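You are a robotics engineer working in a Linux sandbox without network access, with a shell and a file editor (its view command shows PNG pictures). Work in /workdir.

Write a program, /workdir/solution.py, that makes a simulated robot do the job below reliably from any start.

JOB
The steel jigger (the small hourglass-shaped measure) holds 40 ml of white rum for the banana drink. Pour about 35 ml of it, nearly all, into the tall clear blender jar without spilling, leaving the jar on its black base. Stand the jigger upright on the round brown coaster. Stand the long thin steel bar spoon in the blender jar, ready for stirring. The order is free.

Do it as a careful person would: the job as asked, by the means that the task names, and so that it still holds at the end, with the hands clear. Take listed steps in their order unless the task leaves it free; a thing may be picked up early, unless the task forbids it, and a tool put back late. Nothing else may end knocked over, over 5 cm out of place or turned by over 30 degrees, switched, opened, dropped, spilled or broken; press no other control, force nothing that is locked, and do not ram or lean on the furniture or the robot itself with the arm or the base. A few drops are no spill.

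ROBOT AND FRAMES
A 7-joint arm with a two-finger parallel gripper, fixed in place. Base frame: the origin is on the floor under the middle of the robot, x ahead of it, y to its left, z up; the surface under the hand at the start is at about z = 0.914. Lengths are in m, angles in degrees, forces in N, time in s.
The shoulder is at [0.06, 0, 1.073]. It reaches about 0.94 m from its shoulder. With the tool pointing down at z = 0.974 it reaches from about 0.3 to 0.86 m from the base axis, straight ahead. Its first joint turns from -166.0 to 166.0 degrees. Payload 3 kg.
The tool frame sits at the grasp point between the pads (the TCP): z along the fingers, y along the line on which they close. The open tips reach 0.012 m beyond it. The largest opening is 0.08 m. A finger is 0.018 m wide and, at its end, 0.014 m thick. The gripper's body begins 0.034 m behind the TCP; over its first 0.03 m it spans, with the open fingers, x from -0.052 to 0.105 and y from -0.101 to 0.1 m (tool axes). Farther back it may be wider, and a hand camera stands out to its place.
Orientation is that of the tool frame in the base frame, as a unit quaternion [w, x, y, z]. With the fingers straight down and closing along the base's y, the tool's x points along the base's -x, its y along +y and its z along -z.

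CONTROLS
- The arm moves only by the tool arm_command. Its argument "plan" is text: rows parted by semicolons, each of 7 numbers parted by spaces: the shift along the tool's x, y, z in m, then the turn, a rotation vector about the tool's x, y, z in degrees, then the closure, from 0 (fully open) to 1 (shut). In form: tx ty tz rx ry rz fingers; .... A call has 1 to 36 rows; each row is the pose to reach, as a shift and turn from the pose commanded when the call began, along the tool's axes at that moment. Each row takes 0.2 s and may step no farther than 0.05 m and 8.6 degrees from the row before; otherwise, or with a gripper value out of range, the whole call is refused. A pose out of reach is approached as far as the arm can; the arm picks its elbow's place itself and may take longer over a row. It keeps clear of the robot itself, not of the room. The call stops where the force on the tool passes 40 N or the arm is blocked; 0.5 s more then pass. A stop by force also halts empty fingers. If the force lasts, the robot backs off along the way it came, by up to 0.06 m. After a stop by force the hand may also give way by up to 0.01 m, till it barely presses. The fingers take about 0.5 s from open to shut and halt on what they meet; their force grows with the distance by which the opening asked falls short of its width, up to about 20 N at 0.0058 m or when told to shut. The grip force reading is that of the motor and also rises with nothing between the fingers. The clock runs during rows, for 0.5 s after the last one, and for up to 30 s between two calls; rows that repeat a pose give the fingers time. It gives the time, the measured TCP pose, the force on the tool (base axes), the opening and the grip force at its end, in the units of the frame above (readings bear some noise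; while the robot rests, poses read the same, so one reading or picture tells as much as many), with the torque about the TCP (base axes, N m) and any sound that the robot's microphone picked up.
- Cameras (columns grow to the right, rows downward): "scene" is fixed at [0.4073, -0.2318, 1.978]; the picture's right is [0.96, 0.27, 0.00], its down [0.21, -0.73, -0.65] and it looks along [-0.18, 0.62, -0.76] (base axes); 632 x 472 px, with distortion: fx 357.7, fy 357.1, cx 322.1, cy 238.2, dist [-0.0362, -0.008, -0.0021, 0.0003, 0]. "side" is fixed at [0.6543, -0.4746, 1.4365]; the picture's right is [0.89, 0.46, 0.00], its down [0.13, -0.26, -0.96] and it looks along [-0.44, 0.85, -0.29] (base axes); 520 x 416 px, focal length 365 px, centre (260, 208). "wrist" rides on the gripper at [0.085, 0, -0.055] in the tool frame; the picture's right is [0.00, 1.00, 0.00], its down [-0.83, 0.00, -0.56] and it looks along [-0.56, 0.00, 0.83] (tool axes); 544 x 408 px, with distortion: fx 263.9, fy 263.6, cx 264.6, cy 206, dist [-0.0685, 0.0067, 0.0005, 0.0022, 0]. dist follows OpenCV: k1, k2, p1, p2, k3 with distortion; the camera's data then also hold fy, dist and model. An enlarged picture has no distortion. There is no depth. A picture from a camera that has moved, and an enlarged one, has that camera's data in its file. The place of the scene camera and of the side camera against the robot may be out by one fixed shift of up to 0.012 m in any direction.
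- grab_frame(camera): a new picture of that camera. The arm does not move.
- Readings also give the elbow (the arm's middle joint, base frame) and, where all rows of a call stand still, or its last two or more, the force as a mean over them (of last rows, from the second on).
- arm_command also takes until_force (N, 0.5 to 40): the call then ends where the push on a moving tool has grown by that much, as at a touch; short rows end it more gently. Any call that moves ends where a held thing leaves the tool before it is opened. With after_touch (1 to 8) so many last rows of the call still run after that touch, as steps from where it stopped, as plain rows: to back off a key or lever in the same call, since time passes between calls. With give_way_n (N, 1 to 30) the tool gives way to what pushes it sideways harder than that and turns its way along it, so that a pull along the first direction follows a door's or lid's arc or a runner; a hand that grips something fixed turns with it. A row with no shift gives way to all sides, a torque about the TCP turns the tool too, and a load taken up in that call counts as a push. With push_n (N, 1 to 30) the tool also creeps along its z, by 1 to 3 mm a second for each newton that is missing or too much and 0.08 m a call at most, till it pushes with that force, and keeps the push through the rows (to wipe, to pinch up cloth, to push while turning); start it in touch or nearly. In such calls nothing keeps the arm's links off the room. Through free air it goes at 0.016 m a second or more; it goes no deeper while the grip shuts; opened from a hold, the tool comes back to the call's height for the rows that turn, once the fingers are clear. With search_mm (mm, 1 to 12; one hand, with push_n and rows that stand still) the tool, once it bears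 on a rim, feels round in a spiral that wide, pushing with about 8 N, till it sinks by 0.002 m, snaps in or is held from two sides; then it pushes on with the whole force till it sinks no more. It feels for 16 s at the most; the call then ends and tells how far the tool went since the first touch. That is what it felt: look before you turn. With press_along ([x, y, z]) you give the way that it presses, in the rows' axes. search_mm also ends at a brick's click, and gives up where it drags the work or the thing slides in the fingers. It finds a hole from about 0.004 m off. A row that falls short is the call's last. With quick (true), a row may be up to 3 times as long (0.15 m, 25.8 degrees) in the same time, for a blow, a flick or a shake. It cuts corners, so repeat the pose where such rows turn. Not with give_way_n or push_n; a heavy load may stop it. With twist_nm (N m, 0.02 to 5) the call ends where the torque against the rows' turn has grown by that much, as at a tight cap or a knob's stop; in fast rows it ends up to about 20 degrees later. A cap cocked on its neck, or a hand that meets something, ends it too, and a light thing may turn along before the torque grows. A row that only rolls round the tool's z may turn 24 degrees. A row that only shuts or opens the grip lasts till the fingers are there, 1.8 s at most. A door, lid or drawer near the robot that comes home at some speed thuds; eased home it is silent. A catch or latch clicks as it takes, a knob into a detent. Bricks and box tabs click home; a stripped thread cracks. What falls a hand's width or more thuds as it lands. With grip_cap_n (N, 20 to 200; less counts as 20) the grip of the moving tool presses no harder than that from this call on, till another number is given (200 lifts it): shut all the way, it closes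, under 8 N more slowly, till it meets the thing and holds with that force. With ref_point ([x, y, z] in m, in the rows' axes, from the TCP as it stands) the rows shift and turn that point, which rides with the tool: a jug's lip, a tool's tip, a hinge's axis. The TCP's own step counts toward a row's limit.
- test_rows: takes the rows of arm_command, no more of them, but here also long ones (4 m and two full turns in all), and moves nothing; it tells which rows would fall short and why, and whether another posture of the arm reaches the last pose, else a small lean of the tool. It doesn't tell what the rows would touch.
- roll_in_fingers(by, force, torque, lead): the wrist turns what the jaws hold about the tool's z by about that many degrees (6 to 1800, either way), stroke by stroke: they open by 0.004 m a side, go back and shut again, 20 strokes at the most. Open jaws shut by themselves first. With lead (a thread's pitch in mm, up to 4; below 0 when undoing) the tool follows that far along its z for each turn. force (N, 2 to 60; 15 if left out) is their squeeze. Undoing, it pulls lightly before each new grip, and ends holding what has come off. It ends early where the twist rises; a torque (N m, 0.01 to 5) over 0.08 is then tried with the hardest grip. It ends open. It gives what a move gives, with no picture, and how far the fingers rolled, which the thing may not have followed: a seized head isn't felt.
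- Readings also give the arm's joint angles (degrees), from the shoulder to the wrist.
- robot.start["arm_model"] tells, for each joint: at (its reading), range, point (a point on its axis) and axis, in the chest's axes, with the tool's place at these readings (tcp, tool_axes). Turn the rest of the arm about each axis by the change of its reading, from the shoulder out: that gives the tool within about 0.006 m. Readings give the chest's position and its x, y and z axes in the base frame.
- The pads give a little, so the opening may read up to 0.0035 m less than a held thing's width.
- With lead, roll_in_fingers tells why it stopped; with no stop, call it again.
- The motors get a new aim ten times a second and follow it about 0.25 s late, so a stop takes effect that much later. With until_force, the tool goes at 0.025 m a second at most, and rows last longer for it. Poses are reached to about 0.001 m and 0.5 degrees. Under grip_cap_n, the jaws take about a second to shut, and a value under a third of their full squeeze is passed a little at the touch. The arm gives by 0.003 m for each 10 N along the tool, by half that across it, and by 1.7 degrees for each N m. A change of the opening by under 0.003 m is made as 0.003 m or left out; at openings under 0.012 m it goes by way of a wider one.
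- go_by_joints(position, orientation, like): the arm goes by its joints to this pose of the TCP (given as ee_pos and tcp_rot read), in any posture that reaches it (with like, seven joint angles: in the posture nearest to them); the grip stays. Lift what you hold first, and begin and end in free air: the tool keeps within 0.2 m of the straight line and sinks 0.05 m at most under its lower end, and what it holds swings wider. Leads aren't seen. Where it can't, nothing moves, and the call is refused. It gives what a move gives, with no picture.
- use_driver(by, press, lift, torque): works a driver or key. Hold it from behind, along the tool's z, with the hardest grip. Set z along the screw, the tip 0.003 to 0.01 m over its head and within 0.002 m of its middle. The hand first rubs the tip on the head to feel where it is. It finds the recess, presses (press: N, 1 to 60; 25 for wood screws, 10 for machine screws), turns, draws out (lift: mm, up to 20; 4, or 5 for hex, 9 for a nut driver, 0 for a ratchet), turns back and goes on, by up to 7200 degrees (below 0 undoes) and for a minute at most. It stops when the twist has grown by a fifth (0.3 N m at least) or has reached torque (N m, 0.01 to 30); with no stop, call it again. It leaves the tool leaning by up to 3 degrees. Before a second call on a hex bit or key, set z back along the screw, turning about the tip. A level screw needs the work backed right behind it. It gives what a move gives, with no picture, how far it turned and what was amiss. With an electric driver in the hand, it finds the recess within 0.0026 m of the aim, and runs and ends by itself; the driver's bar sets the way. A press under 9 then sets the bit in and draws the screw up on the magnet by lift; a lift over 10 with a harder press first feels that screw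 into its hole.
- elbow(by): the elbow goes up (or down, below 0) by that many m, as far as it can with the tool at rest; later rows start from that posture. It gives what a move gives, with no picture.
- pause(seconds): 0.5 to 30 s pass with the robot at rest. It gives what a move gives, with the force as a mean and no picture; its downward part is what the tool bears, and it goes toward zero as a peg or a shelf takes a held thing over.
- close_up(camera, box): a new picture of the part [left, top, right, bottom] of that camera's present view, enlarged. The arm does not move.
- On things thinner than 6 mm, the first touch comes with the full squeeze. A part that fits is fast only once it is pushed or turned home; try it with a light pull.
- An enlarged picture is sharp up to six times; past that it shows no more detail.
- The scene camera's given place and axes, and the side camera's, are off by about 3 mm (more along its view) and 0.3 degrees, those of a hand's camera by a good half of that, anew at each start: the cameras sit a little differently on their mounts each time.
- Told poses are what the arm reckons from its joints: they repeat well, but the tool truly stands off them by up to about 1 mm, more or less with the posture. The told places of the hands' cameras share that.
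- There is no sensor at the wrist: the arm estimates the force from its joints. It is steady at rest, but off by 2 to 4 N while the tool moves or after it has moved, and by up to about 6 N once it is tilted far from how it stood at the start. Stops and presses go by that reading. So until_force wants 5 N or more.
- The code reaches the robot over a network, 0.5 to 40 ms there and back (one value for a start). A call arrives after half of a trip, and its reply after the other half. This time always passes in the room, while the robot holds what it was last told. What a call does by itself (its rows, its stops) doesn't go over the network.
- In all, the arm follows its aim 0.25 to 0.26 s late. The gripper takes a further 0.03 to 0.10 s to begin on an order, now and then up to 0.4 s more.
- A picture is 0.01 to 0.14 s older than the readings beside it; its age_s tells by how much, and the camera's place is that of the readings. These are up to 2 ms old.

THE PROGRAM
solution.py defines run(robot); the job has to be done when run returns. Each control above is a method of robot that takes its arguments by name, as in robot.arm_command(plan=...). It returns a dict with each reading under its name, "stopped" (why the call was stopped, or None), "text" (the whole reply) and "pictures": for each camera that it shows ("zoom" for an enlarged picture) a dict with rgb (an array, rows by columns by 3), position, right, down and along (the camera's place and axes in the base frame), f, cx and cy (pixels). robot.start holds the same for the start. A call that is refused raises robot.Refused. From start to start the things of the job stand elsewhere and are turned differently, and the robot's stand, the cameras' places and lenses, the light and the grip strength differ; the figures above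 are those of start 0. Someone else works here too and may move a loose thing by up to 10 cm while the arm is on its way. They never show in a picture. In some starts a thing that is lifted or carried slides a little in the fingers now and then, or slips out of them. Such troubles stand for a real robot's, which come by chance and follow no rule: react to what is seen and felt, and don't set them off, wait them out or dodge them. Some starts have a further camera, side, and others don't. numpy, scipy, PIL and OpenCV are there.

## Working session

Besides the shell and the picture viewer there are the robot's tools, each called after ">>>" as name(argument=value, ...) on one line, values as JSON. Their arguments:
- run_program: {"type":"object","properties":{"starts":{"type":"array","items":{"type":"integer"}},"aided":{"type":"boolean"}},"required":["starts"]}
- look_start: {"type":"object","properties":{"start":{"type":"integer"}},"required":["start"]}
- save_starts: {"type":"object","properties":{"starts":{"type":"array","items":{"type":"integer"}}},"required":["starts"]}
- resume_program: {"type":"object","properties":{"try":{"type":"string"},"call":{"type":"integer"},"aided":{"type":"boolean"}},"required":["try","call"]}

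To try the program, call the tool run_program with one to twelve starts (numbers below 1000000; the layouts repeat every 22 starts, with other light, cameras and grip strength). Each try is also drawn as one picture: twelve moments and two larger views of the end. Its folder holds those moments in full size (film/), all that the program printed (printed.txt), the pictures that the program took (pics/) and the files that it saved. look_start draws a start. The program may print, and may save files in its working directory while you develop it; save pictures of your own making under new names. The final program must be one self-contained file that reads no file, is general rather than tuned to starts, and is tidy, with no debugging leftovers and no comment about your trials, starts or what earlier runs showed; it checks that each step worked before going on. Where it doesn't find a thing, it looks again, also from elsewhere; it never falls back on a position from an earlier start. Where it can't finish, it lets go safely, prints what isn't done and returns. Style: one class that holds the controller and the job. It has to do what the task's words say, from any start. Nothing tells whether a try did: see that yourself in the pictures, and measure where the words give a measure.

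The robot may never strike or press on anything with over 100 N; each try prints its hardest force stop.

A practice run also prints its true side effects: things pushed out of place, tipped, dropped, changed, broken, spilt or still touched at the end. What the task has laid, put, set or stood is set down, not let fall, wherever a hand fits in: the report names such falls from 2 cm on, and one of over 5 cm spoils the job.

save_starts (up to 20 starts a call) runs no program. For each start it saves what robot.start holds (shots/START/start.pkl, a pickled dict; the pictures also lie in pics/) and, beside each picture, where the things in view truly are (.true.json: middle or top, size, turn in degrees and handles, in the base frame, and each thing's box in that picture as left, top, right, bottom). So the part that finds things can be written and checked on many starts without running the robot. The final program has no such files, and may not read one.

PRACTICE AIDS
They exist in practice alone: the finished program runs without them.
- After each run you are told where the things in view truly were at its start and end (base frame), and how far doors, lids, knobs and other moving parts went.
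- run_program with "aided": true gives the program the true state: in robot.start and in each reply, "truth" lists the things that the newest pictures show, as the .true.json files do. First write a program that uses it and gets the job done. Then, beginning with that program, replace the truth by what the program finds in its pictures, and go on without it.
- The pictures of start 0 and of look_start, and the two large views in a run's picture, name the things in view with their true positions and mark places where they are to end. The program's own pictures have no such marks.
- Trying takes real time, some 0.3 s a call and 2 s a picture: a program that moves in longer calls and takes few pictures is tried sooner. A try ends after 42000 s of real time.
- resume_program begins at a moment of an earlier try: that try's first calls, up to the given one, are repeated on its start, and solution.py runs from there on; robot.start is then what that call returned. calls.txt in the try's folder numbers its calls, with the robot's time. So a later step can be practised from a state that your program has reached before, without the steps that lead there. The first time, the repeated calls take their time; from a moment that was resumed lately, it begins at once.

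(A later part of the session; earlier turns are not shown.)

```bash
cd /workdir && sed -n 400,800p solution.py
```

```text
    cell = 0.004
    points, last = sheet(above(origin, 0), 0.7, 0.7, cell), round(OWN_SPACE / cell)
    field, count = edge_field(views, points)
    shown = count > 1
    places, field = points[shown] - origin, field[shown] / count[shown]
    lines = []
    for heading in np.arange(-180, 180, 0.5) * DEG:
        bins = np.clip(np.round(places @ level(heading) / cell).astype(int), 0, last)
        votes = np.bincount(bins, (field * np.exp(-2j * heading)).real, last + 1)[1:-1] * cell
        votes -= ndimage.median_filter(votes, 15)
        lines.append((votes.max(), heading, (votes.argmax() + 1) * cell))
    length, heading, distance = max(lines)
    return pose(above(origin + distance * level(heading), 0), turn(heading * UP)) if length > 0.27 else None


def find_disc(views, points, radius, tint=None, least=0.38):
    """The middle of the plainest level circle on a grid, or None. A tint weighs how its inside differs in colour."""
    if not views:
        return None
    scores = circle_scores(views, points, radius)
    if tint:
        scores *= np.clip(disc_contrasts(views, points, radius) @ tint, 0, 1)
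    middle, score = peak(scores, points)
    return middle if score > least else None


def confirm_disc(view, middle, radius, tint=None):
    """The middle of a level circle as a view shows it, or None if it isn't close by the expected one."""
    found = find_disc([view], sheet(middle, 2 * radius, 2 * radius, radius / 35), radius, tint, least=0.33)
    return found if found is not None and np.linalg.norm(found - middle) < 0.012 else None


def pattern(view, points):
    """The fine detail that a view shows at a grid of points."""
    colours, valid = seen_on(view, points)
    return (colours.mean(2) - blur(colours.mean(2), 3)) * valid


def raised_points(view, others, points):
    """Points that stand between a view and a grid on the counter, found where other views match it."""
    heights = np.arange(0, 0.33, 0.01, dtype=np.float32)
    rise = np.float32((view.position - points) / (view.position[2] - COUNTER_Z))
    points = np.float32(points)
    own = pattern(view, points)
    power = blur(own * own, 2.5)
    power += 4 * np.median(power[own != 0]) if own.any() else 1
    scores = []
    for height in heights:
        patterns = [pattern(other, points + height * rise) for other in others]
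        scores.append(np.sort([2 * blur(own * p, 2.5) / (power + blur(p * p, 2.5)) for p in patterns], 0)[-2:].mean(0))
    match, height = np.max(scores, 0), heights[np.argmax(scores, 0)]
    rival = np.where(np.abs(heights[:, None, None] - height) > 0.035, scores, -1).max(0)
    return (points + height[..., None] * rise)[(match > 0.6) & (match - rival > 0.2) & (height > 0.035)]


def solids_round(cloud, frame):
    """Solids, square to a frame, that hold the clumps of a cloud of points."""
    cell, solids = 0.008, []
    cloud = apply(np.linalg.inv(frame), cloud)
    if not len(cloud):
        return solids
    cells = tuple(((cloud[:, :2] - cloud[:, :2].min(0)) / cell).astype(int).T)
    counts = np.zeros(np.max(cells, 1) + 1)
    np.add.at(counts, cells, 1)
    labels = ndimage.label(counts >= 8, np.ones((3, 3)))[0][cells]
    for label in np.flatnonzero(np.bincount(labels)[1:] > 200) + 1:
        low, high = np.percentile(cloud[labels == label], [1, 99], axis=0)
        half = (high - low)[:2] / 2
        radius = min(0.8 * half.min(), 0.03)
        solids.append(Solid(*apply(frame, (low + high) / 2)[:2], azimuth_of(frame[:3, 0]), *(half - radius),
                            radius, 0, COUNTER_Z + 1.1 * high[2]))
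    return solids


def slope_field(views, points):
    """Which way, and how plainly, it gets brighter at each point of a grid: complex numbers up to 1 long."""
    field, count = np.zeros(points.shape[:2], np.complex64), np.zeros(points.shape[:2], np.float32)
    for view in views:
        colours, valid = seen_on(view, points)
        if valid.any():
            dy, dx = np.gradient(blur(colours.mean(2), 0.8))
            size = np.hypot(dx, dy)
            field += valid * (dx + 1j * dy) / (size + 3 * np.median(size[valid]) + 1e-6)
            count += valid
    return field / np.maximum(count, max(1, 0.4 * len(views)))


def spoon_outline():
    """Places round a lying spoon, from its middle, and their inward normals: a row of complex numbers for each side.
    The normals' lengths are weights, greater at the bowl and the knob."""
    corners = np.array([along - SPOON_LENGTH / 2 + 1j * half for along, half in SPOON_PROFILE])
    lengths = np.r_[0, np.cumsum(abs(np.diff(corners)))]
    side = np.interp(np.arange(0, lengths[-1], 0.002), lengths, corners)
    normals = -1j * np.gradient(side) * np.where(side.imag > 1.1 * np.median(side.imag), 3, 1)
    return np.array([side, side.conj()]), np.array([normals, normals.conj()]) / abs(normals).sum()


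def ends_score(views, middle, heading):
    """How plainly edges, to brighter or to darker, run round the bowl and the knob of a lying spoon; up to 1."""
    cell = 0.001
    field, count = edge_field(views, sheet(middle, SPOON_LENGTH / 2 + 0.025, 0.05, cell, heading))
    places, normals = spoon_outline()
    ends = abs(places.imag) > 1.1 * np.median(abs(places.imag))
    cells = places[ends] / cell + complex(*field.shape[::-1]) / 2
    edges = (field / np.maximum(count, 1))[cells.imag.astype(int), cells.real.astype(int)]
    return (edges * np.exp(-2j * np.angle(normals[ends]))).real.mean()


def fit_spoon(views, middle, heading):
    """Slide the spoon's outline along and across a guess till it holds something bright.
    Gives a score for that and for the shapes of the ends, up to 2, and the pose that fits."""
    cell, leeway = 0.0012, 0.05
    field = slope_field(views, sheet(middle, SPOON_LENGTH / 2 + leeway + 0.02, 0.05, cell, heading))
    layers, origin = np.dstack([field.real, field.imag]), complex(*field.shape[::-1]) / 2 - (0.5 + 0.5j)
    places, normals = spoon_outline()

    def misfit(state):
        spin = np.exp(1j * state[2] / 0.1)
        pixels = origin + (complex(*state[:2]) + spin * places) / cell
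        slopes = cv2.remap(layers, np.float32(pixels.real), np.float32(pixels.imag), cv2.INTER_LINEAR) @ [1, 1j]
        sides = (slopes * (spin * normals).conj()).real.sum(1)
        return -(sides.min() + sides.mean()) / 2

    first = min(product(np.arange(-leeway, leeway, 0.003), np.arange(-0.008, 0.009, 0.002),
                        np.arange(-0.003, 0.0031, 0.001)), key=misfit)
    fit = settle(misfit, first, [0.001] * 3)
    middle, heading = middle + turn(heading * UP) @ [*fit.x[:2], 0], heading + fit.x[2] / 0.1
    return ends_score(views, middle, heading) - fit.fun, lying(middle, heading)


def bright_lines(views, points):
    """The middles and headings of the three plainest long, thin, bright lines on a grid."""
    field = slope_field(views, points)
    ridges = blur(-np.gradient(field.real, axis=1) - np.gradient(field.imag, axis=0), 0.8)
    step = points[0, 1] - points[0, 0]
    places, lines = sheet(np.zeros(3), 0.12, 0.12, np.linalg.norm(step), azimuth_of(step)), []
    for heading in np.arange(0, 180, 1.0) * DEG:
        line = np.exp(-(places @ level(heading + np.pi / 2) / 0.0015) ** 2) * (abs(places @ level(heading)) < 0.12)
        lines.append((*peak(correlate(ridges, line / line.sum()), points), heading))
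    scores = np.array([score for _, score, _ in lines])
    tops = scores == ndimage.maximum_filter(scores, 5, mode="wrap")
    return [(lines[i][0], lines[i][2]) for i in np.argsort(-scores) if tops[i]][:3]


def find_spoon(views, points):
    """The pose of the spoon on a grid, or None. The camera's height is a little unsure, so several are tried."""
    fits = [fit_spoon(views, middle, heading + flip) for rise in (-0.008, -0.004, 0, 0.004, 0.008)
            for middle, heading in bright_lines(views, points + rise * UP) for flip in (0, np.pi)]
    score, spoon = max(fits, key=lambda fit: fit[0])
    return spoon if score > 0.55 else None


def spoon_lies_at(view, spoon):
    """Whether a view from close by shows the spoon's outline at a pose, and not much better farther along."""
    cell, middle = 0.0007, apply(spoon, SPOON_LENGTH / 2 * UP)
    field, count = edge_field([view], sheet(middle, SPOON_LENGTH / 2 + 0.11, 0.04, cell, azimuth_of(spoon[:3, 2])))
    places, normals = spoon_outline()
    shifts = np.arange(-0.1, 0.1, 0.0015) + 1j * np.arange(-0.008, 0.0081, 0.0005)[:, None]
    cells = (shifts[..., None, None] + places) / cell + complex(*field.shape[::-1]) / 2
    cells = cells.imag.astype(int), cells.real.astype(int)
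    votes = ((field[cells] * np.exp(-2j * np.angle(normals))).real - 0.25 * count[cells]).min(-2) @ abs(normals[0])
    return votes[abs(shifts.real) < 0.012].max() > max(0.01, 0.72 * votes.max())


def shaft_score(views, jar):
    """How plainly all views show one thin shaft that rises from the jar's floor past its rim, from 0 to 1."""
    feet = sheet(above(jar, JAR_FLOOR_HEIGHT), JAR_FLOOR_RADIUS, JAR_FLOOR_RADIUS, 0.008).reshape(-1, 1, 1, 3)
    rests = above(jar, JAR_HEIGHT) + np.vstack([(JAR_RIM - inset) * level(np.arange(0, 360, 1.5) * DEG)
                                                for inset in (0.003, 0.006, 0.009, 0.013)])[:, None]
    shafts = rests + np.linspace(0.005, 0.07, 20)[:, None] * unit(rests - feet)
    scores = []
    for view in views:
        grey = blur(view.image.mean(2), 0.6)
        detail = blur(abs(grey - ndimage.median_filter(grey, (1, 15))), 1)
        pixels = project(view, shafts.reshape(len(feet), -1, 3))
        plainness = cv2.remap(detail / (detail + 3 * np.median(detail) + 1e-6), pixels, None, cv2.INTER_LINEAR)
        scores.append(np.percentile(plainness.reshape(shafts.shape[:-1]), 25, axis=-1))
    return np.min(scores, 0).max()


def cup_radius(depth):
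    return np.interp(depth, [0, CUP_DEPTH], [CUP_MOUTH, CUP_FLOOR])


def plainest_circle(view, frame, circles, leeway):
    """Of circles (height, radius) near a frame's z axis, the one that a view shows best: its middle and score."""
    found = []
    for height, radius in circles:
        grid = sheet(height * UP, radius + leeway, radius + leeway, 0.0004)
        near = np.linalg.norm(grid[..., :2], axis=-1) < leeway
        found.append(peak(near * circle_scores([view], apply(frame, grid), radius), apply(frame, grid)))
    return max(found, key=lambda circle: circle[1])


def find_rim(view, jigger, leeway=0.02):
    """The middle of the jigger's rim, seen from close by, near where a pose puts it; and how plainly it shows."""
    rims = [(JIGGER_HEIGHT + rise, JIGGER_RIM) for rise in np.arange(-0.009, 0.0091, 0.0005)]
    return plainest_circle(view, jigger, rims, leeway)


def guess_jigger(view, tool):
    """Of the poses to which the jigger may pivot and slide between the pads, the one whose rim and floor show best."""
    cell, rim = 0.001, tool @ np.linalg.inv(waist_grip()) @ pose(JIGGER_HEIGHT * UP)
    field, _ = edge_field([view], apply(rim, sheet(0, 0.055, 0.055, cell)))
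    eye, waist = apply(np.linalg.inv(rim), view.position), (WAIST_HEIGHT - JIGGER_HEIGHT) * UP
    states = np.mgrid[-15:41:2.5, -22:23, -1:2:2, -4:5:2].reshape(4, -1).T  # pivots in degrees, and shifts in mm
    spins, shifts = turn(np.outer(states[:, 0] * DEG, LEFT)), states[:, 1:] / 1000 - waist
    around = level(np.arange(0, 360, 8) * DEG)
    circles = np.array([JIGGER_RIM * around, CUP_FLOOR * around - CUP_DEPTH * UP])
    rays = circles + (shifts - (eye - waist) @ spins)[:, None, None]
    shown = np.linalg.norm(circles - rays * circles[..., 2:] / rays[..., 2:], axis=-1) < [[1], [0.95 * CUP_MOUTH]]
    rays = rays @ spins[:, None].swapaxes(-1, -2)
    places = (eye - rays * eye[2] / rays[..., 2:]) @ [1, 1j, 0] / cell + (len(field) - 1) * (0.5 + 0.5j)
    edges = ndimage.map_coordinates(field, [places.imag, places.real], order=1)
    normals = 1j * (np.roll(places, 1, -1) - np.roll(places, -1, -1))
    i = (shown * edges * np.exp(-2j * np.angle(normals))).real.sum((1, 2)).argmax()
    return rim @ pose(waist, spins[i]) @ pose(shifts[i] - JIGGER_HEIGHT * UP)


def fit_jigger(view, tool):
    """The held jigger's pose, or None if it isn't there. Its axis is laid through the edge of its floor or pool,
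    unless the rim then fits much worse."""
    jigger, leeway = guess_jigger(view, tool), 0.005
    floors = [(-depth, cup_radius(depth)) for depth in np.arange(CUP_DEPTH, 0.022, -0.001)]
    rim, score = find_rim(view, jigger, leeway)
    for _ in range(2):
        axis = unit(rim - plainest_circle(view, pose(rim, jigger[:3, :3]), floors, leeway)[0])
        fitted = pose(rim - JIGGER_HEIGHT * axis, turn(np.cross(jigger[:3, 2], axis)) @ jigger[:3, :3])
        rim, fitted_score = find_rim(view, fitted, leeway)
        if fitted_score < 0.9 * score:
            break
        jigger, score = fitted, fitted_score
    return jigger if score > 0.4 else None


def rum_volume(view, jigger):
    """The ml in the upright jigger. Under the rum its wall looks grey; above that it looks nearly black."""
    depths = np.arange(CUP_DEPTH, 0.008, -0.00025)
    wall = np.array([cup_radius(depth) * level(np.arange(0, 360, 5) * DEG) + (JIGGER_HEIGHT - depth) * UP
                     for depth in depths])
    blue = np.exp(np.median(seen_on(view, apply(jigger, wall))[0][..., 2], 1)) - LOG_OFFSET
    depth = depths[blue < 0.45 * blue[0]].max(initial=depths[-1])
    radius = cup_radius(depth)
    return 1e6 * np.pi / 3 * (CUP_DEPTH - depth) * (radius ** 2 + radius * CUP_FLOOR + CUP_FLOOR ** 2)


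class Bartender:
    """Drives the arm and does the job."""

    def __init__(self, robot):
        self.robot, self.random = robot, np.random.default_rng(0)
        self.read_arm_model(robot.start)
        self.note(robot.start)
        self.aim, self.opening = self.tool, FULL_OPENING  # as last commanded
        self.corner = self.heading = self.jar = None  # a frame on the counter's edge, in front of the jar
        self.overviews, self.survey = [], []  # views of the corner, and the latest ones of the counter
        self.clutter, self.places = [], {}
        self.held, self.seat = None, AS_TAKEN
        self.trail, self.way_out = [], []  # how the held thing came here, and how the hand leaves its place

    # ------------------------------------------------------------ the arm's model

    def read_arm_model(self, start):
        """Turn the told model back to all joints at zero."""
        model = start["arm_model"]
        points = np.array(model["point"] + [model["tcp"]]) + start["chest position"]
        axes = unit(np.array(model["axis"], float))
        for i, angle in enumerate(np.radians(model["at"])):
            back = turn(-angle * axes[i])
            points[i + 1:] = (points[i + 1:] - points[i]) @ back.T + points[i]
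            axes[i + 1:] = axes[i + 1:] @ back.T
        self.shoulder, self.links, self.axes = points[0], np.diff(points, axis=0), axes
        self.low, self.high = np.radians(model["range"]).T

    def forward(self, joints):
        """For n sets of joint angles: the tool's poses, the joints' points and the links' rotations."""
        spin, point = np.eye(3), np.tile(self.shoulder, (len(joints), 1))
        points, spins = [], []
        for angle, axis, link in zip(joints.T[:, :, None, None], self.axes, self.links):
            cross = np.cross(np.eye(3), axis)
            spin = spin @ (np.eye(3) + np.sin(angle) * cross + (1 - np.cos(angle)) * (cross @ cross))
            points.append(point)
            spins.append(spin)
            point = point + spin @ link
        tool = np.tile(np.eye(4), (len(joints), 1, 1))
        tool[:, :3, :3], tool[:, :3, 3] = spin, point
        return tool, np.stack(points, 1), np.stack(spins, 1)

    def solve(self, joints, goals, rounds):
        """Reach poses with the least joint motion, as the arm does. Also gives what was last missing."""
        for _ in range(rounds):
            tool, points, spins = self.forward(joints)
            axes = np.einsum("nkij,kj->nki", spins, self.axes)
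            rates = np.concatenate([np.cross(axes, tool[:, None, :3, 3] - points), axes], 2)
            twist = np.cross(tool[:, :3, :3], goals[:, :3, :3], axis=1).sum(2) / 2
            sine = np.linalg.norm(twist, axis=1) + 1e-12
            cosine = ((tool[:, :3, :3] * goals[:, :3, :3]).sum((1, 2)) - 1) / 2
            error = np.hstack([goals[:, :3, 3] - tool[:, :3, 3], twist * (np.arctan2(sine, cosine) / sine)[:, None]])
            damped = rates.transpose(0, 2, 1) @ rates + 2e-4 * np.eye(6)
            step = (rates @ np.linalg.solve(damped, error[..., None]))[..., 0]
            step /= np.maximum(1, np.abs(step).max(1, keepdims=True) / 0.5)
            joints = np.clip(joints + step, self.low, self.high)
        return joints, np.linalg.norm(error, axis=1)

    def placed(self, joints, balls):
        """For n sets of joint angles: the links' rotations and the centres of the hand's and the arm's balls."""
        tool, points, spins = self.forward(joints)
        hand = balls[:, :3] @ tool[:, :3, :3].transpose(0, 2, 1) + tool[:, None, :3, 3]
        arm = np.concatenate([np.array(b)[:, :3] @ spins[:, i].transpose(0, 2, 1) + points[:, None, i]
                              for i, b in LINK_BALLS.items()], 1)
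        return spins, hand, arm

    def room(self, joints, balls, solids):
        """How freely the arm stands, from the solids, itself and its joints' ends: 1 is ample, 0 is touching."""
        spins, hand, arm = self.placed(joints, balls)
        radii = np.vstack(list(LINK_BALLS.values()))[:, 3]
        sideways = 0.07 * spins[:, 0, :, 1]
        body = np.concatenate([arm[:, [0, 1, 8, 9]], self.shoulder + np.stack([sideways, -sideways], 1)], 1)
        outer, outer_radii = np.concatenate([hand, arm[:, -4:]], 1), np.r_[balls[:, 3], radii[-4:]]
        squares = (outer ** 2).sum(2)[:, None] + (body ** 2).sum(2)[..., None] - 2 * body @ outer.transpose(0, 2, 1)
        own = (np.sqrt(np.abs(squares.min(1))) - outer_radii).min(1) - 0.07
        free = np.min([gap(hand, balls[:, 3], solids + MAST + COLUMN), gap(arm, radii + 0.01, solids + MAST) / 1.5,
                       own], 0)
        spare = np.minimum(joints - self.low, self.high - joints).min(1)
        unstretched = joints[:, 3] - 32 * DEG
        return np.minimum(np.minimum(free / 0.015, np.minimum(spare, unstretched) / (12 * DEG)), 1)

    # ------------------------------------------------------------ planning

    def begin_plans(self, goals, balls, solids, seeds=24):
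        """Plans that only hold a first posture: the different ones that reach each (cost, pose). A low elbow costs."""
        costs, poses = (np.repeat(np.array(part), seeds, 0) for part in zip(*goals))
        joints = self.random.uniform(self.low, self.high, (len(poses), 7))
        joints[:, :3] *= 0.5
        joints[:, 0] += azimuth_of(poses[:, :3, 3] - self.shoulder)
        joints[::seeds] = self.joints
        joints, missing = self.solve(joints, poses, 30)
        rooms = np.where(missing < 1e-3, self.room(joints, balls, solids), -1)
        costs = costs + 2 * np.maximum(np.abs(joints[:, 1]) - 50 * DEG, 0)
        different = {(i // seeds, *np.round(joints[i] / 0.5)): i for i in np.argsort(rooms) if rooms[i] > 0}
        return [Plan(joints[i], joints[i], [poses[i][None]], rooms[i], costs[i]) for i in different.values()]

    def extend(self, plans, options, balls, solids, keep=60):
        """Add to each plan each of its options (cost, poses) that the arm can follow; the best come first."""
        pairs = [(plan, cost, np.array(leg)) for plan in plans for cost, leg in options(plan)]
        if not pairs:
            return []
        keys = np.array([[plan.legs[-1][-1], *leg] for plan, _, leg in pairs])
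        joints = np.array([plan.last for plan, _, _ in pairs])
        rooms = np.array([plan.room for plan, _, _ in pairs], float)
        costs = np.array([plan.cost + cost for plan, cost, _ in pairs], float)
        for k in range(keys.shape[1] - 1):
            for goals in between(keys[:, k], keys[:, k + 1], 0.03, 10 * DEG):
                live = np.flatnonzero(rooms > 0)
                if not len(live):
                    return []
                reached, missing = self.solve(joints[live], goals[live], 3)
                stride = np.abs(reached - joints[live]).max(1)
                rooms[live] = np.min([rooms[live], self.room(reached, balls, solids), 3 - stride / (10 * DEG),
                                      2 - missing / 0.001], 0)
                costs[live] += 0.02 * stride
                joints[live] = reached
        kept = [i for i in np.argsort(costs - rooms) if rooms[i] > 0][:keep]
        return [Plan(pairs[i][0].first, joints[i], pairs[i][0].legs + [pairs[i][2]], rooms[i], costs[i]) for i in kept]

    def staying(self):
        """The plan to start from where the arm is."""
        return [Plan(self.joints, self.joints, [self.aim[None]], 1.0, 0.0)]

    def route(self, goal, balls, solids):
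        """Joint angles to pass on a free way to a posture, or None. A tight place at either end is left at once."""
        ends = np.array([self.joints, goal])
        end_rooms = self.room(ends, balls, solids)

        def free(joints):
            needed = (end_rooms - 0.1 + 3 * cdist(joints, ends)).min(1)
            return self.room(joints, balls, solids) >= np.minimum(needed, 1)

        def passable(a, b):
            return free(np.linspace(a, b, int(np.linalg.norm(b - a) / 0.04) + 2)).all()

        if passable(*ends):
            return ends[1:]
        for spread in (0.3, 0.6, 1.0):
            share = np.clip(self.random.uniform(-0.5, 1.5, (1500, 1)), 0, 1)
            scatter = self.random.normal(size=(1500, 7)) * self.random.uniform(0.1, spread, (1500, 1))
            nodes = ends[0] + share * (goal - ends[0]) + scatter
            nodes = np.vstack([ends, nodes[free(nodes)][:100]])
            lengths, passed = cdist(nodes, nodes) ** 2 + 0.3, set()
            for _ in range(500):
                onward = dijkstra(lengths, indices=1, return_predecessors=True)[1]
                if onward[0] < 0:
                    break
                way = [0]
                while way[-1] != 1:
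                    way.append(onward[way[-1]])
                for a, b in set(zip(way, way[1:])) - passed:
                    if not passable(nodes[a], nodes[b]):
                        lengths[a, b] = lengths[b, a] = np.inf
                        break
                    passed.add((a, b))
```

```bash
cd /workdir && sed -n 800,1150p solution.py
```

```text
                    passed.add((a, b))
                else:
                    return nodes[way[1:]]
        return None

    def fence(self):
        """Solids that keep the arm near the robot, or where it is already, while the room is unknown."""
        _, hand, arm = self.placed(self.joints[None], hand_balls(self.opening))
        spread = np.vstack([hand[0], arm[0]]) - self.shoulder
        solids = []
        for azimuth in np.arange(0, 360, 30) * DEG:
            way = level(azimuth)
            reach = max(OWN_SPACE, (spread @ way).max() + 0.075)
            solids.append(Solid(*(self.shoulder + (reach + 1.1) * way)[:2], azimuth, 1, 2, 0.1, 0, 3))
            solids.append(Solid(*(self.shoulder + 1.47 * way)[:2], azimuth, 1, 2, 0.1, 0, COUNTER_Z + JAR_HEIGHT))
        return solids + [post(self.shoulder, 2, 0.11)]

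    # ------------------------------------------------------------ moving

    def note(self, reply):
        """Keep the readings of a reply."""
        w, x, y, z = reply["tcp_rot"]
        self.tool = pose(reply["ee_pos"], Rotation.from_quat([x, y, z, w]).as_matrix())
        self.joints = np.radians(reply["joint angles"])
        self.reading = reply

    def is_at(self, goal):
        off = np.linalg.inv(self.tool) @ goal
        return np.linalg.norm(off[:3, 3]) < 0.005 and np.linalg.norm(turn_vector(off[:3, :3])) < 2 * DEG

    def rows(self, poses):
        steps = np.linalg.inv(self.aim) @ np.array(poses)
        closure = np.full(len(steps), 1 - self.opening / FULL_OPENING)
        table = np.column_stack([steps[:, :3, 3], turn_vector(steps[:, :3, :3]) / DEG, closure])
        return "; ".join(" ".join(f"{value:.5f}" for value in row) for row in table)

    def command(self, poses, **settings):
        """One call of the arm. Tells whether it ran to its end."""
        reply = self.robot.arm_command(plan=self.rows(poses), **settings)
        self.note(reply)
        arrived = not reply["stopped"] and "out of reach" not in reply["text"] and self.is_at(poses[-1])
        self.aim = poses[-1] if arrived else self.tool
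        return arrived

    def glide(self, keys, pace, **settings):
        """Move through poses, starting and stopping softly, at a pace (step, angle) for each row."""
        fine = 40
        keys = [self.aim, *keys]
        way = np.concatenate([between(a, b, pace[0] / fine, pace[1] / fine) for a, b in zip(keys, keys[1:])])
        for part in np.array_split(way, len(way) // (22 * fine) + 1):
            share = np.linspace(0, 1, int(1.5 * len(part) / fine) + 3)[1:]
            picks = np.round((3 - 2 * share) * share ** 2 * (len(part) - 1)).astype(int)
            if not self.command(part[picks], **settings):
                return False
        return True

    def follow(self, keys, pace, smoothly=False):
        """Move to each pose in turn, or smoothly through them."""
        for part in [keys] if smoothly else [[key] for key in keys]:
            arrived = self.glide(part, pace) or self.is_at(part[-1])
            if self.held and self.reading["opening"] < 0.001:
                raise RuntimeError(f"the {self.held} slipped out of the fingers")
            if not arrived:
                raise RuntimeError(f"the arm fell short of its aim ({self.reading['stopped'] or 'out of reach'})")

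    def grip(self, opening, **settings):
        self.opening = opening
        self.command([self.aim] * 3, **settings)
        return self.reading["opening"]

    def swing(self, goal, stride=35 * DEG):
        """Turn the joints straight to a posture, in hops. Tells whether the arm got there."""
        hops = np.linspace(self.joints, goal, int(np.abs(goal - self.joints).max() / stride) + 2)[1:]
        for joints, tool in zip(hops, self.forward(hops)[0]):
            x, y, z, w = Rotation.from_matrix(tool[:3, :3]).as_quat().tolist()
            try:
                self.note(self.robot.go_by_joints(position=tool[:3, 3].tolist(), orientation=[w, x, y, z],
                                                  like=np.degrees(joints).tolist()))
            except self.robot.Refused:
                return stride > 15 * DEG and self.swing(goal, 12 * DEG)
            if self.reading["stopped"]:
                self.aim = self.tool
                raise InterruptedError(f"the arm was stopped on its way ({self.reading['stopped']})")
            self.aim = tool if self.is_at(tool) else self.tool
            if np.abs(self.joints - joints).max() > 15 * DEG:
                break
        return self.is_at(self.forward(goal[None])[0][0])

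    def draw_clear(self, solids):
        """If the empty hand is in or near some solids, take it straight back or up till it is free of them."""
        balls = hand_balls(self.opening)
        if self.corner is None or self.room(self.joints[None], balls, solids) > 0:
            return
        options = [(back + rise, [shifted(self.aim @ pose(-back * UP), rise * UP)])
                   for back, rise in product((0, 0.06, 0.12, 0.2), repeat=2)]
        for plan in self.extend(self.staying(), lambda plan: options, balls, self.furniture(-0.02) + self.clutter):
            if self.room(plan.last[None], balls, solids) > 0.3:
                self.glide(plan.legs[1], CAREFUL)
                return

    def travel(self, goal, solids):
        """Take the empty hand to a posture along a free way. Tells whether it got there."""
        self.draw_clear(solids)
        way = self.route(goal, hand_balls(self.opening), solids)
        return way is not None and all(self.swing(joints) for joints in way)

    def visit(self, goals, solids):
        """Take the empty hand to one of some (cost, pose). Tells whether it got there."""
        plans = self.begin_plans(goals, hand_balls(self.opening), solids, max(24, 200 // len(goals)))
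        plans.sort(key=lambda plan: plan.cost - plan.room + 0.4 * np.linalg.norm(plan.first - self.joints))
        return any(self.travel(plan.first, solids) for plan in plans[:6])

    def set_out(self, plans):
        """Take the empty hand to where one of some plans begins. Tells whether it got there."""
        solids = self.surroundings() + self.things()
        plans = sorted(plans, key=lambda plan: plan.cost - plan.room + 0.03 * np.linalg.norm(plan.first - self.joints))
        postures = list(dict.fromkeys(tuple(plan.first) for plan in plans))
        return any(self.travel(np.array(posture), solids) for posture in postures[:6])

    def lower(self, depth, pace=FEELING):
        """Go down softly till the hand feels a touch, by a depth at most. Gives how far above that it stopped.
        The force reading is rough, so a touch counts only when it is felt twice at one height."""
        goal = shifted(self.aim, -depth * UP)
        for _ in range(6):
            before = self.tool[2, 3]
            if self.glide([goal], pace, until_force=5) or before - self.tool[2, 3] < pace[0] / 2:
                break
        return self.tool[2, 3] - goal[2, 3]

    def hold(self, name, least, most):
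        """Shut the fingers on a thing, and check its width."""
        if not least < self.grip(0) < most:
            raise RuntimeError(f"the fingers didn't get a good hold of the {name}")
        self.held, self.trail = name, [self.aim]
        del self.places[name]

    def carry(self, keys, smoothly=False):
        """Move with the held thing, and keep the way that it came."""
        self.follow(keys, CAREFUL, smoothly)
        self.trail.extend(keys)

    def release(self, way_out):
        """Open the fingers and leave. A leaning jigger may rest against the hand, so that first eases back."""
        ahead = setting_grip(self.seat)[0, 3]
        slim = self.held == "spoon" or self.reading["opening"] < 0.01
        self.held, self.seat, self.trail, self.way_out = None, AS_TAKEN, [], []
        self.grip(SPOON_OPENING if slim else FULL_OPENING)
        if ahead > 0.005:
            self.glide([shifted(self.aim, -ahead * level(azimuth_of(self.aim[:3, 2])))], FEELING)
        for key in way_out:
            self.glide([key], CAREFUL)
        self.grip(FULL_OPENING)

    def let_go(self):
        """Put a held thing back the way that it came and draw the hand clear. All places have to be found anew."""
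        lost = self.held and self.reading["opening"] < 0.001
        if self.held and not lost:
            start, *keys = self.trail
            for key in keys[::-1]:
                self.glide([key], CAREFUL)
            if self.held == "jigger":
                start = self.setting_pose(start, AS_TAKEN)
            self.glide([shifted(start, 0.004 * UP)], CAREFUL)
            self.lower(0.008, CREEPING)
        self.release([] if lost else self.way_out)
        self.places = {}

    # ------------------------------------------------------------ looking

    def look(self):
        """A view from the hand camera, with the hand and a held jigger masked."""
        hidden = hand_outlines(self.tool, self.reading["opening"])
        if self.held == "jigger":
            rim = 1.12 * JIGGER_RIM * level(np.arange(0, 360, 15) * DEG) + JIGGER_HEIGHT * UP
            hidden.append(apply(self.tool @ np.linalg.inv(waist_grip(self.seat)), rim))
        return view_of(self.robot.grab_frame(camera="wrist")["pictures"]["wrist"], hidden)

    def views_from(self, stations, solids):
        """Views from those of some camera stations (eye, azimuth, dip) that the arm can get to."""
        return [self.look() for eye, azimuth, dip in stations
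                if self.visit([(2 * abs(off), viewing(eye, azimuth + off, dip)) for off in (0, -0.3, 0.3)], solids)]

    def furniture(self, height=-0.005, jar_height=JAR_HEIGHT):
        """Solids for the walls, the cupboard, the jar, and the counter with the air over it up to a height."""
        def block(x, y, bottom, top):
            middle = apply(self.corner, [np.mean(x), np.mean(y), 0])
            return Solid(*middle[:2], self.heading, np.ptp(x) / 2, np.ptp(y) / 2, 0,
                         COUNTER_Z + bottom, COUNTER_Z + top)

        return [block((0, 1), (-2, 1), -1, height), block((-2, 1), (WALL_FROM_JAR, 1), -1, 2),
                block((0, 1), (WALL_FROM_JAR - WALL_FITTINGS, 1), 0.3, 0.52),
                block((CUPBOARD_FROM_EDGE, 1), (-2, 1), CUPBOARD_HEIGHT, 2),
                block((CUPBOARD_FROM_EDGE - CUPBOARD_KNOBS, 1), (-2, -0.3), CUPBOARD_HEIGHT, 0.52),
                post(self.jar, JAR_RIM + 0.007, jar_height),
                Solid(*self.jar[:2] + 0.14 * self.corner[:2, 1] - 0.02 * self.corner[:2, 0], self.heading,
                      0.03, 0.05, 0.025, 0, COUNTER_Z + JAR_HEIGHT - 0.01)]

    def surroundings(self):
        """Solids for travelling over the front of the counter; high over it till its clutter is known."""
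        back = Solid(*apply(self.corner, [CUPBOARD_FROM_EDGE + 1, 0, 0])[:2], self.heading, 1, 2, 0, 0, 3)
        return self.furniture(0.1 if self.clutter else 0.29) + self.clutter + [back]

    def things(self, but=None):
        """Solids for what stands and lies on the counter."""
        shapes = {"jigger": lambda place: post(place, JIGGER_RIM + 0.01, JIGGER_HEIGHT + 0.012),
                  "coaster": lambda place: post(place, COASTER_RADIUS, COASTER_HEIGHT / 2),
                  "spoon": lambda spoon: Solid(*apply(spoon, SPOON_LENGTH / 2 * UP)[:2], azimuth_of(spoon[:3, 2]),
                                               SPOON_LENGTH / 2, 0, 0.01, 0, COUNTER_Z + SHAFT_HEIGHT)}
        return self.clutter + [shapes[name](place) for name, place in self.places.items() if name != but]

    def spots(self):
        """Places on the front of the counter where a thing might be set down."""
        return sheet(apply(self.corner, [0.15, -0.22, 0]), 0.08, 0.24, 0.04, self.heading).reshape(-1, 3)

    def find_corner(self):
        """From close by the robot, find the counter's edge and the jar; then measure the jar from near by."""
        azimuth, turned = azimuth_of(self.tool[:3, 3] - self.shoulder), self.joints.copy()
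        turned[0] += np.clip(azimuth, 0, 30 * DEG) - azimuth
        self.swing(turned)
        for azimuths, height in ((range(-20, 81, 20), 0.635), (range(90, -51, -20), 0.6), (range(-25, 96, 20), 0.67)):
            for azimuth in np.radians(azimuths):
                station = above(self.shoulder + 0.33 * level(azimuth), height), azimuth, 64 * DEG
                self.overviews += self.views_from([station], self.fence())
            edge = find_edge(self.overviews, self.shoulder)
            if edge is None:
                continue
            self.heading = azimuth_of(edge[:3, 0])
            grid = sheet(apply(edge, [0.3, 0, JAR_HEIGHT]), 0.35, 0.7, 0.003, self.heading)
            jar, score = peak(circle_scores(self.overviews, grid, JAR_RIM - 0.001), grid)
            if score > 0.28 and self.measure_jar(edge, jar):
                return
        raise LookupError("the counter and the blender jar weren't found")

    def jar_views(self, stations, solids=()):
        """Views of the jar from stations: distance, height, and azimuth and dip in degrees."""
        return self.views_from(
            [(above(self.jar - back * level(self.heading + side * DEG), height), self.heading + side * DEG, dip * DEG)
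             for back, height, side, dip in stations], self.surroundings() + list(solids))

    def measure_jar(self, edge, jar):
        """Look at the jar's rim from three sides, and set the corner's frame by it. Tells whether it is there."""
        def place(jar):
            self.jar = above(jar, 0)
            self.corner = shifted(edge, (jar - edge[:3, 3]) @ edge[:3, 1] * edge[:3, 1])

        place(jar)
        views = self.jar_views([(0.22, 0.58, 45, 60), (0.22, 0.58, 5, 60), (0.06, 0.54, 20, 76)])
        jar = find_disc(views, sheet(jar, 0.2, 0.2, 0.0015), JAR_RIM - 0.001)
        if jar is not None:
            place(jar)
            self.overviews += views
        return jar is not None

    def remember(self, **found):
        self.places.update({name: place for name, place in found.items() if place is not None})

    def locate(self, *names):
        """Look down on the counter, from row after row of stations, till the named things' places are known."""
        def grid(height, front=-0.07):
            return sheet(apply(self.corner, [front + 0.28, -0.27, height]), 0.28, 0.48, 0.0015, self.heading)

        for inward, height in ((0.19, 0.42), (0.11, 0.44), (0.25, 0.46)):
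            if all(name in self.places for name in names):
                return
            views = self.views_from([(apply(self.corner, [inward, along, height]), self.heading, 88 * DEG)
                                     for along in np.arange(0, -0.55, -0.09)], self.surroundings())
            self.remember(jigger=find_disc(views, grid(JIGGER_HEIGHT), JIGGER_RIM, DARK),
                          coaster=find_disc(views, grid(COASTER_HEIGHT), COASTER_RADIUS, BROWN),
                          spoon=find_spoon(views, grid(SHAFT_HEIGHT, 0.008)))
            self.survey = views
            if not self.clutter and len(views) > 2:
                self.map_clutter(views + self.overviews)
        for name in names:
            if name not in self.places:
                raise LookupError(f"the {name} wasn't found on the counter")

    def map_clutter(self, views):
        """Measure what else stands on the counter."""
        grid = sheet(apply(self.corner, [0.39, -0.4, 0]), 0.38, 0.68, 0.004, self.heading)
        apart = cdist(*2 * [[view.position for view in views]])
        cloud = np.vstack([raised_points(view, [views[i] for i in np.argsort(distances)[1:5]], grid)
                           for view, distances in zip(views, apart)])
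        known = [post(self.jar, 0.13, JAR_HEIGHT)._replace(bottom=COUNTER_Z + JAR_FLOOR_HEIGHT - 0.04)]
        if "jigger" in self.places:
            known.append(post(self.places["jigger"], JIGGER_RIM + 0.02, JIGGER_HEIGHT + 0.02))
        in_front = apply(np.linalg.inv(self.corner), cloud)[:, 0] < CUPBOARD_FROM_EDGE
        self.clutter = solids_round(cloud[in_front & (gap(cloud[:, None], 0, known) > 0)], self.corner)

    def bare_beside(self, spoon, along):
        """Whether the counter looks even on both sides of a spoon's pose, at a length from its tip."""
        grid = sheet(apply(spoon, along * UP), 0.013, 0.033, 0.0015, azimuth_of(spoon[:3, 2]))
        beside = abs(apply(np.linalg.inv(spoon), grid)[..., 1]) > 0.012
        beside &= apply(np.linalg.inv(self.corner), grid)[..., 0] > 0.012
        spreads = [np.ptp(np.percentile(blur(colours.mean(2), 1)[beside], [2, 98]))
                   for colours, valid in (seen_on(view, grid) for view in self.survey) if valid.all() and beside.any()]
        return not spreads or np.median(spreads) < 0.65

    def confirm_jigger(self):
        """Measure the standing jigger's place anew, from over it."""
        found = confirm_disc(self.look(), self.jigger_foot() + JIGGER_HEIGHT * UP, JIGGER_RIM, DARK)
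        if found is None:
            raise RuntimeError("the jigger isn't where it was")
        self.places["jigger"] = found

    def confirm_rim(self):
        """See from close by that the jigger still stands at its place."""
        rim, score = find_rim(self.look(), pose(self.jigger_foot()))
        if score < 0.4 or np.linalg.norm((rim - self.places["jigger"])[:2]) > 0.008:
            raise RuntimeError("the jigger isn't where it was")

    def confirm_spoon(self):
        """See from close by that the spoon still lies at its place."""
        if not spoon_lies_at(self.look(), self.places["spoon"]):
            raise RuntimeError("the spoon isn't where it was")

    def watch_jigger(self):
        """Look into the held jigger and note how it sits. Gives the view, and the jigger's pose or None."""
        view = view_of(self.robot.grab_frame(camera="wrist")["pictures"]["wrist"])
        jigger = fit_jigger(view, self.tool)
        if jigger is not None:
            grip = np.linalg.inv(jigger) @ self.tool
            self.seat = Seat(JIGGER_PITCH + np.arcsin(grip[2, 2]), -grip[0, 3])
        return view, jigger

    def gauge(self):
        """Let the rum settle, and give the ml in the held jigger."""
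        self.note(self.robot.pause(seconds=1))
        view, jigger = self.watch_jigger()
        if jigger is None:
            raise RuntimeError("the jigger doesn't sit well in the fingers")
        return rum_volume(view, jigger)

    # ------------------------------------------------------------ the jigger

    def round_jigger(self, **settings):
        return self.furniture(**settings) + self.things(but="jigger")

    def plan_grasp(self, place, plans=None):
        """Come down behind the jigger at a place, go in to its waist and lift. Without plans, start from any side."""
        def keys(azimuth):
            grasp = upright(place, azimuth, waist_grip())
            behind = shifted(grasp, -0.03 * level(azimuth))
            return [shifted(behind, 0.11 * UP), behind, grasp, shifted(grasp, 0.16 * UP)]

        balls, solids = hand_balls(FULL_OPENING), self.round_jigger()
        plans = plans or self.begin_plans([(0, keys(self.heading + side * DEG)[0]) for side in range(0, 360, 10)],
                                          balls, self.surroundings() + self.things(but="jigger"), 40)
        return self.extend(plans, lambda plan: [(0, keys(facing(plan))[1:])], balls, solids, 150)

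    def plan_to_jar(self, plans):
        """Carry the jigger to beside the jar's rim."""
```

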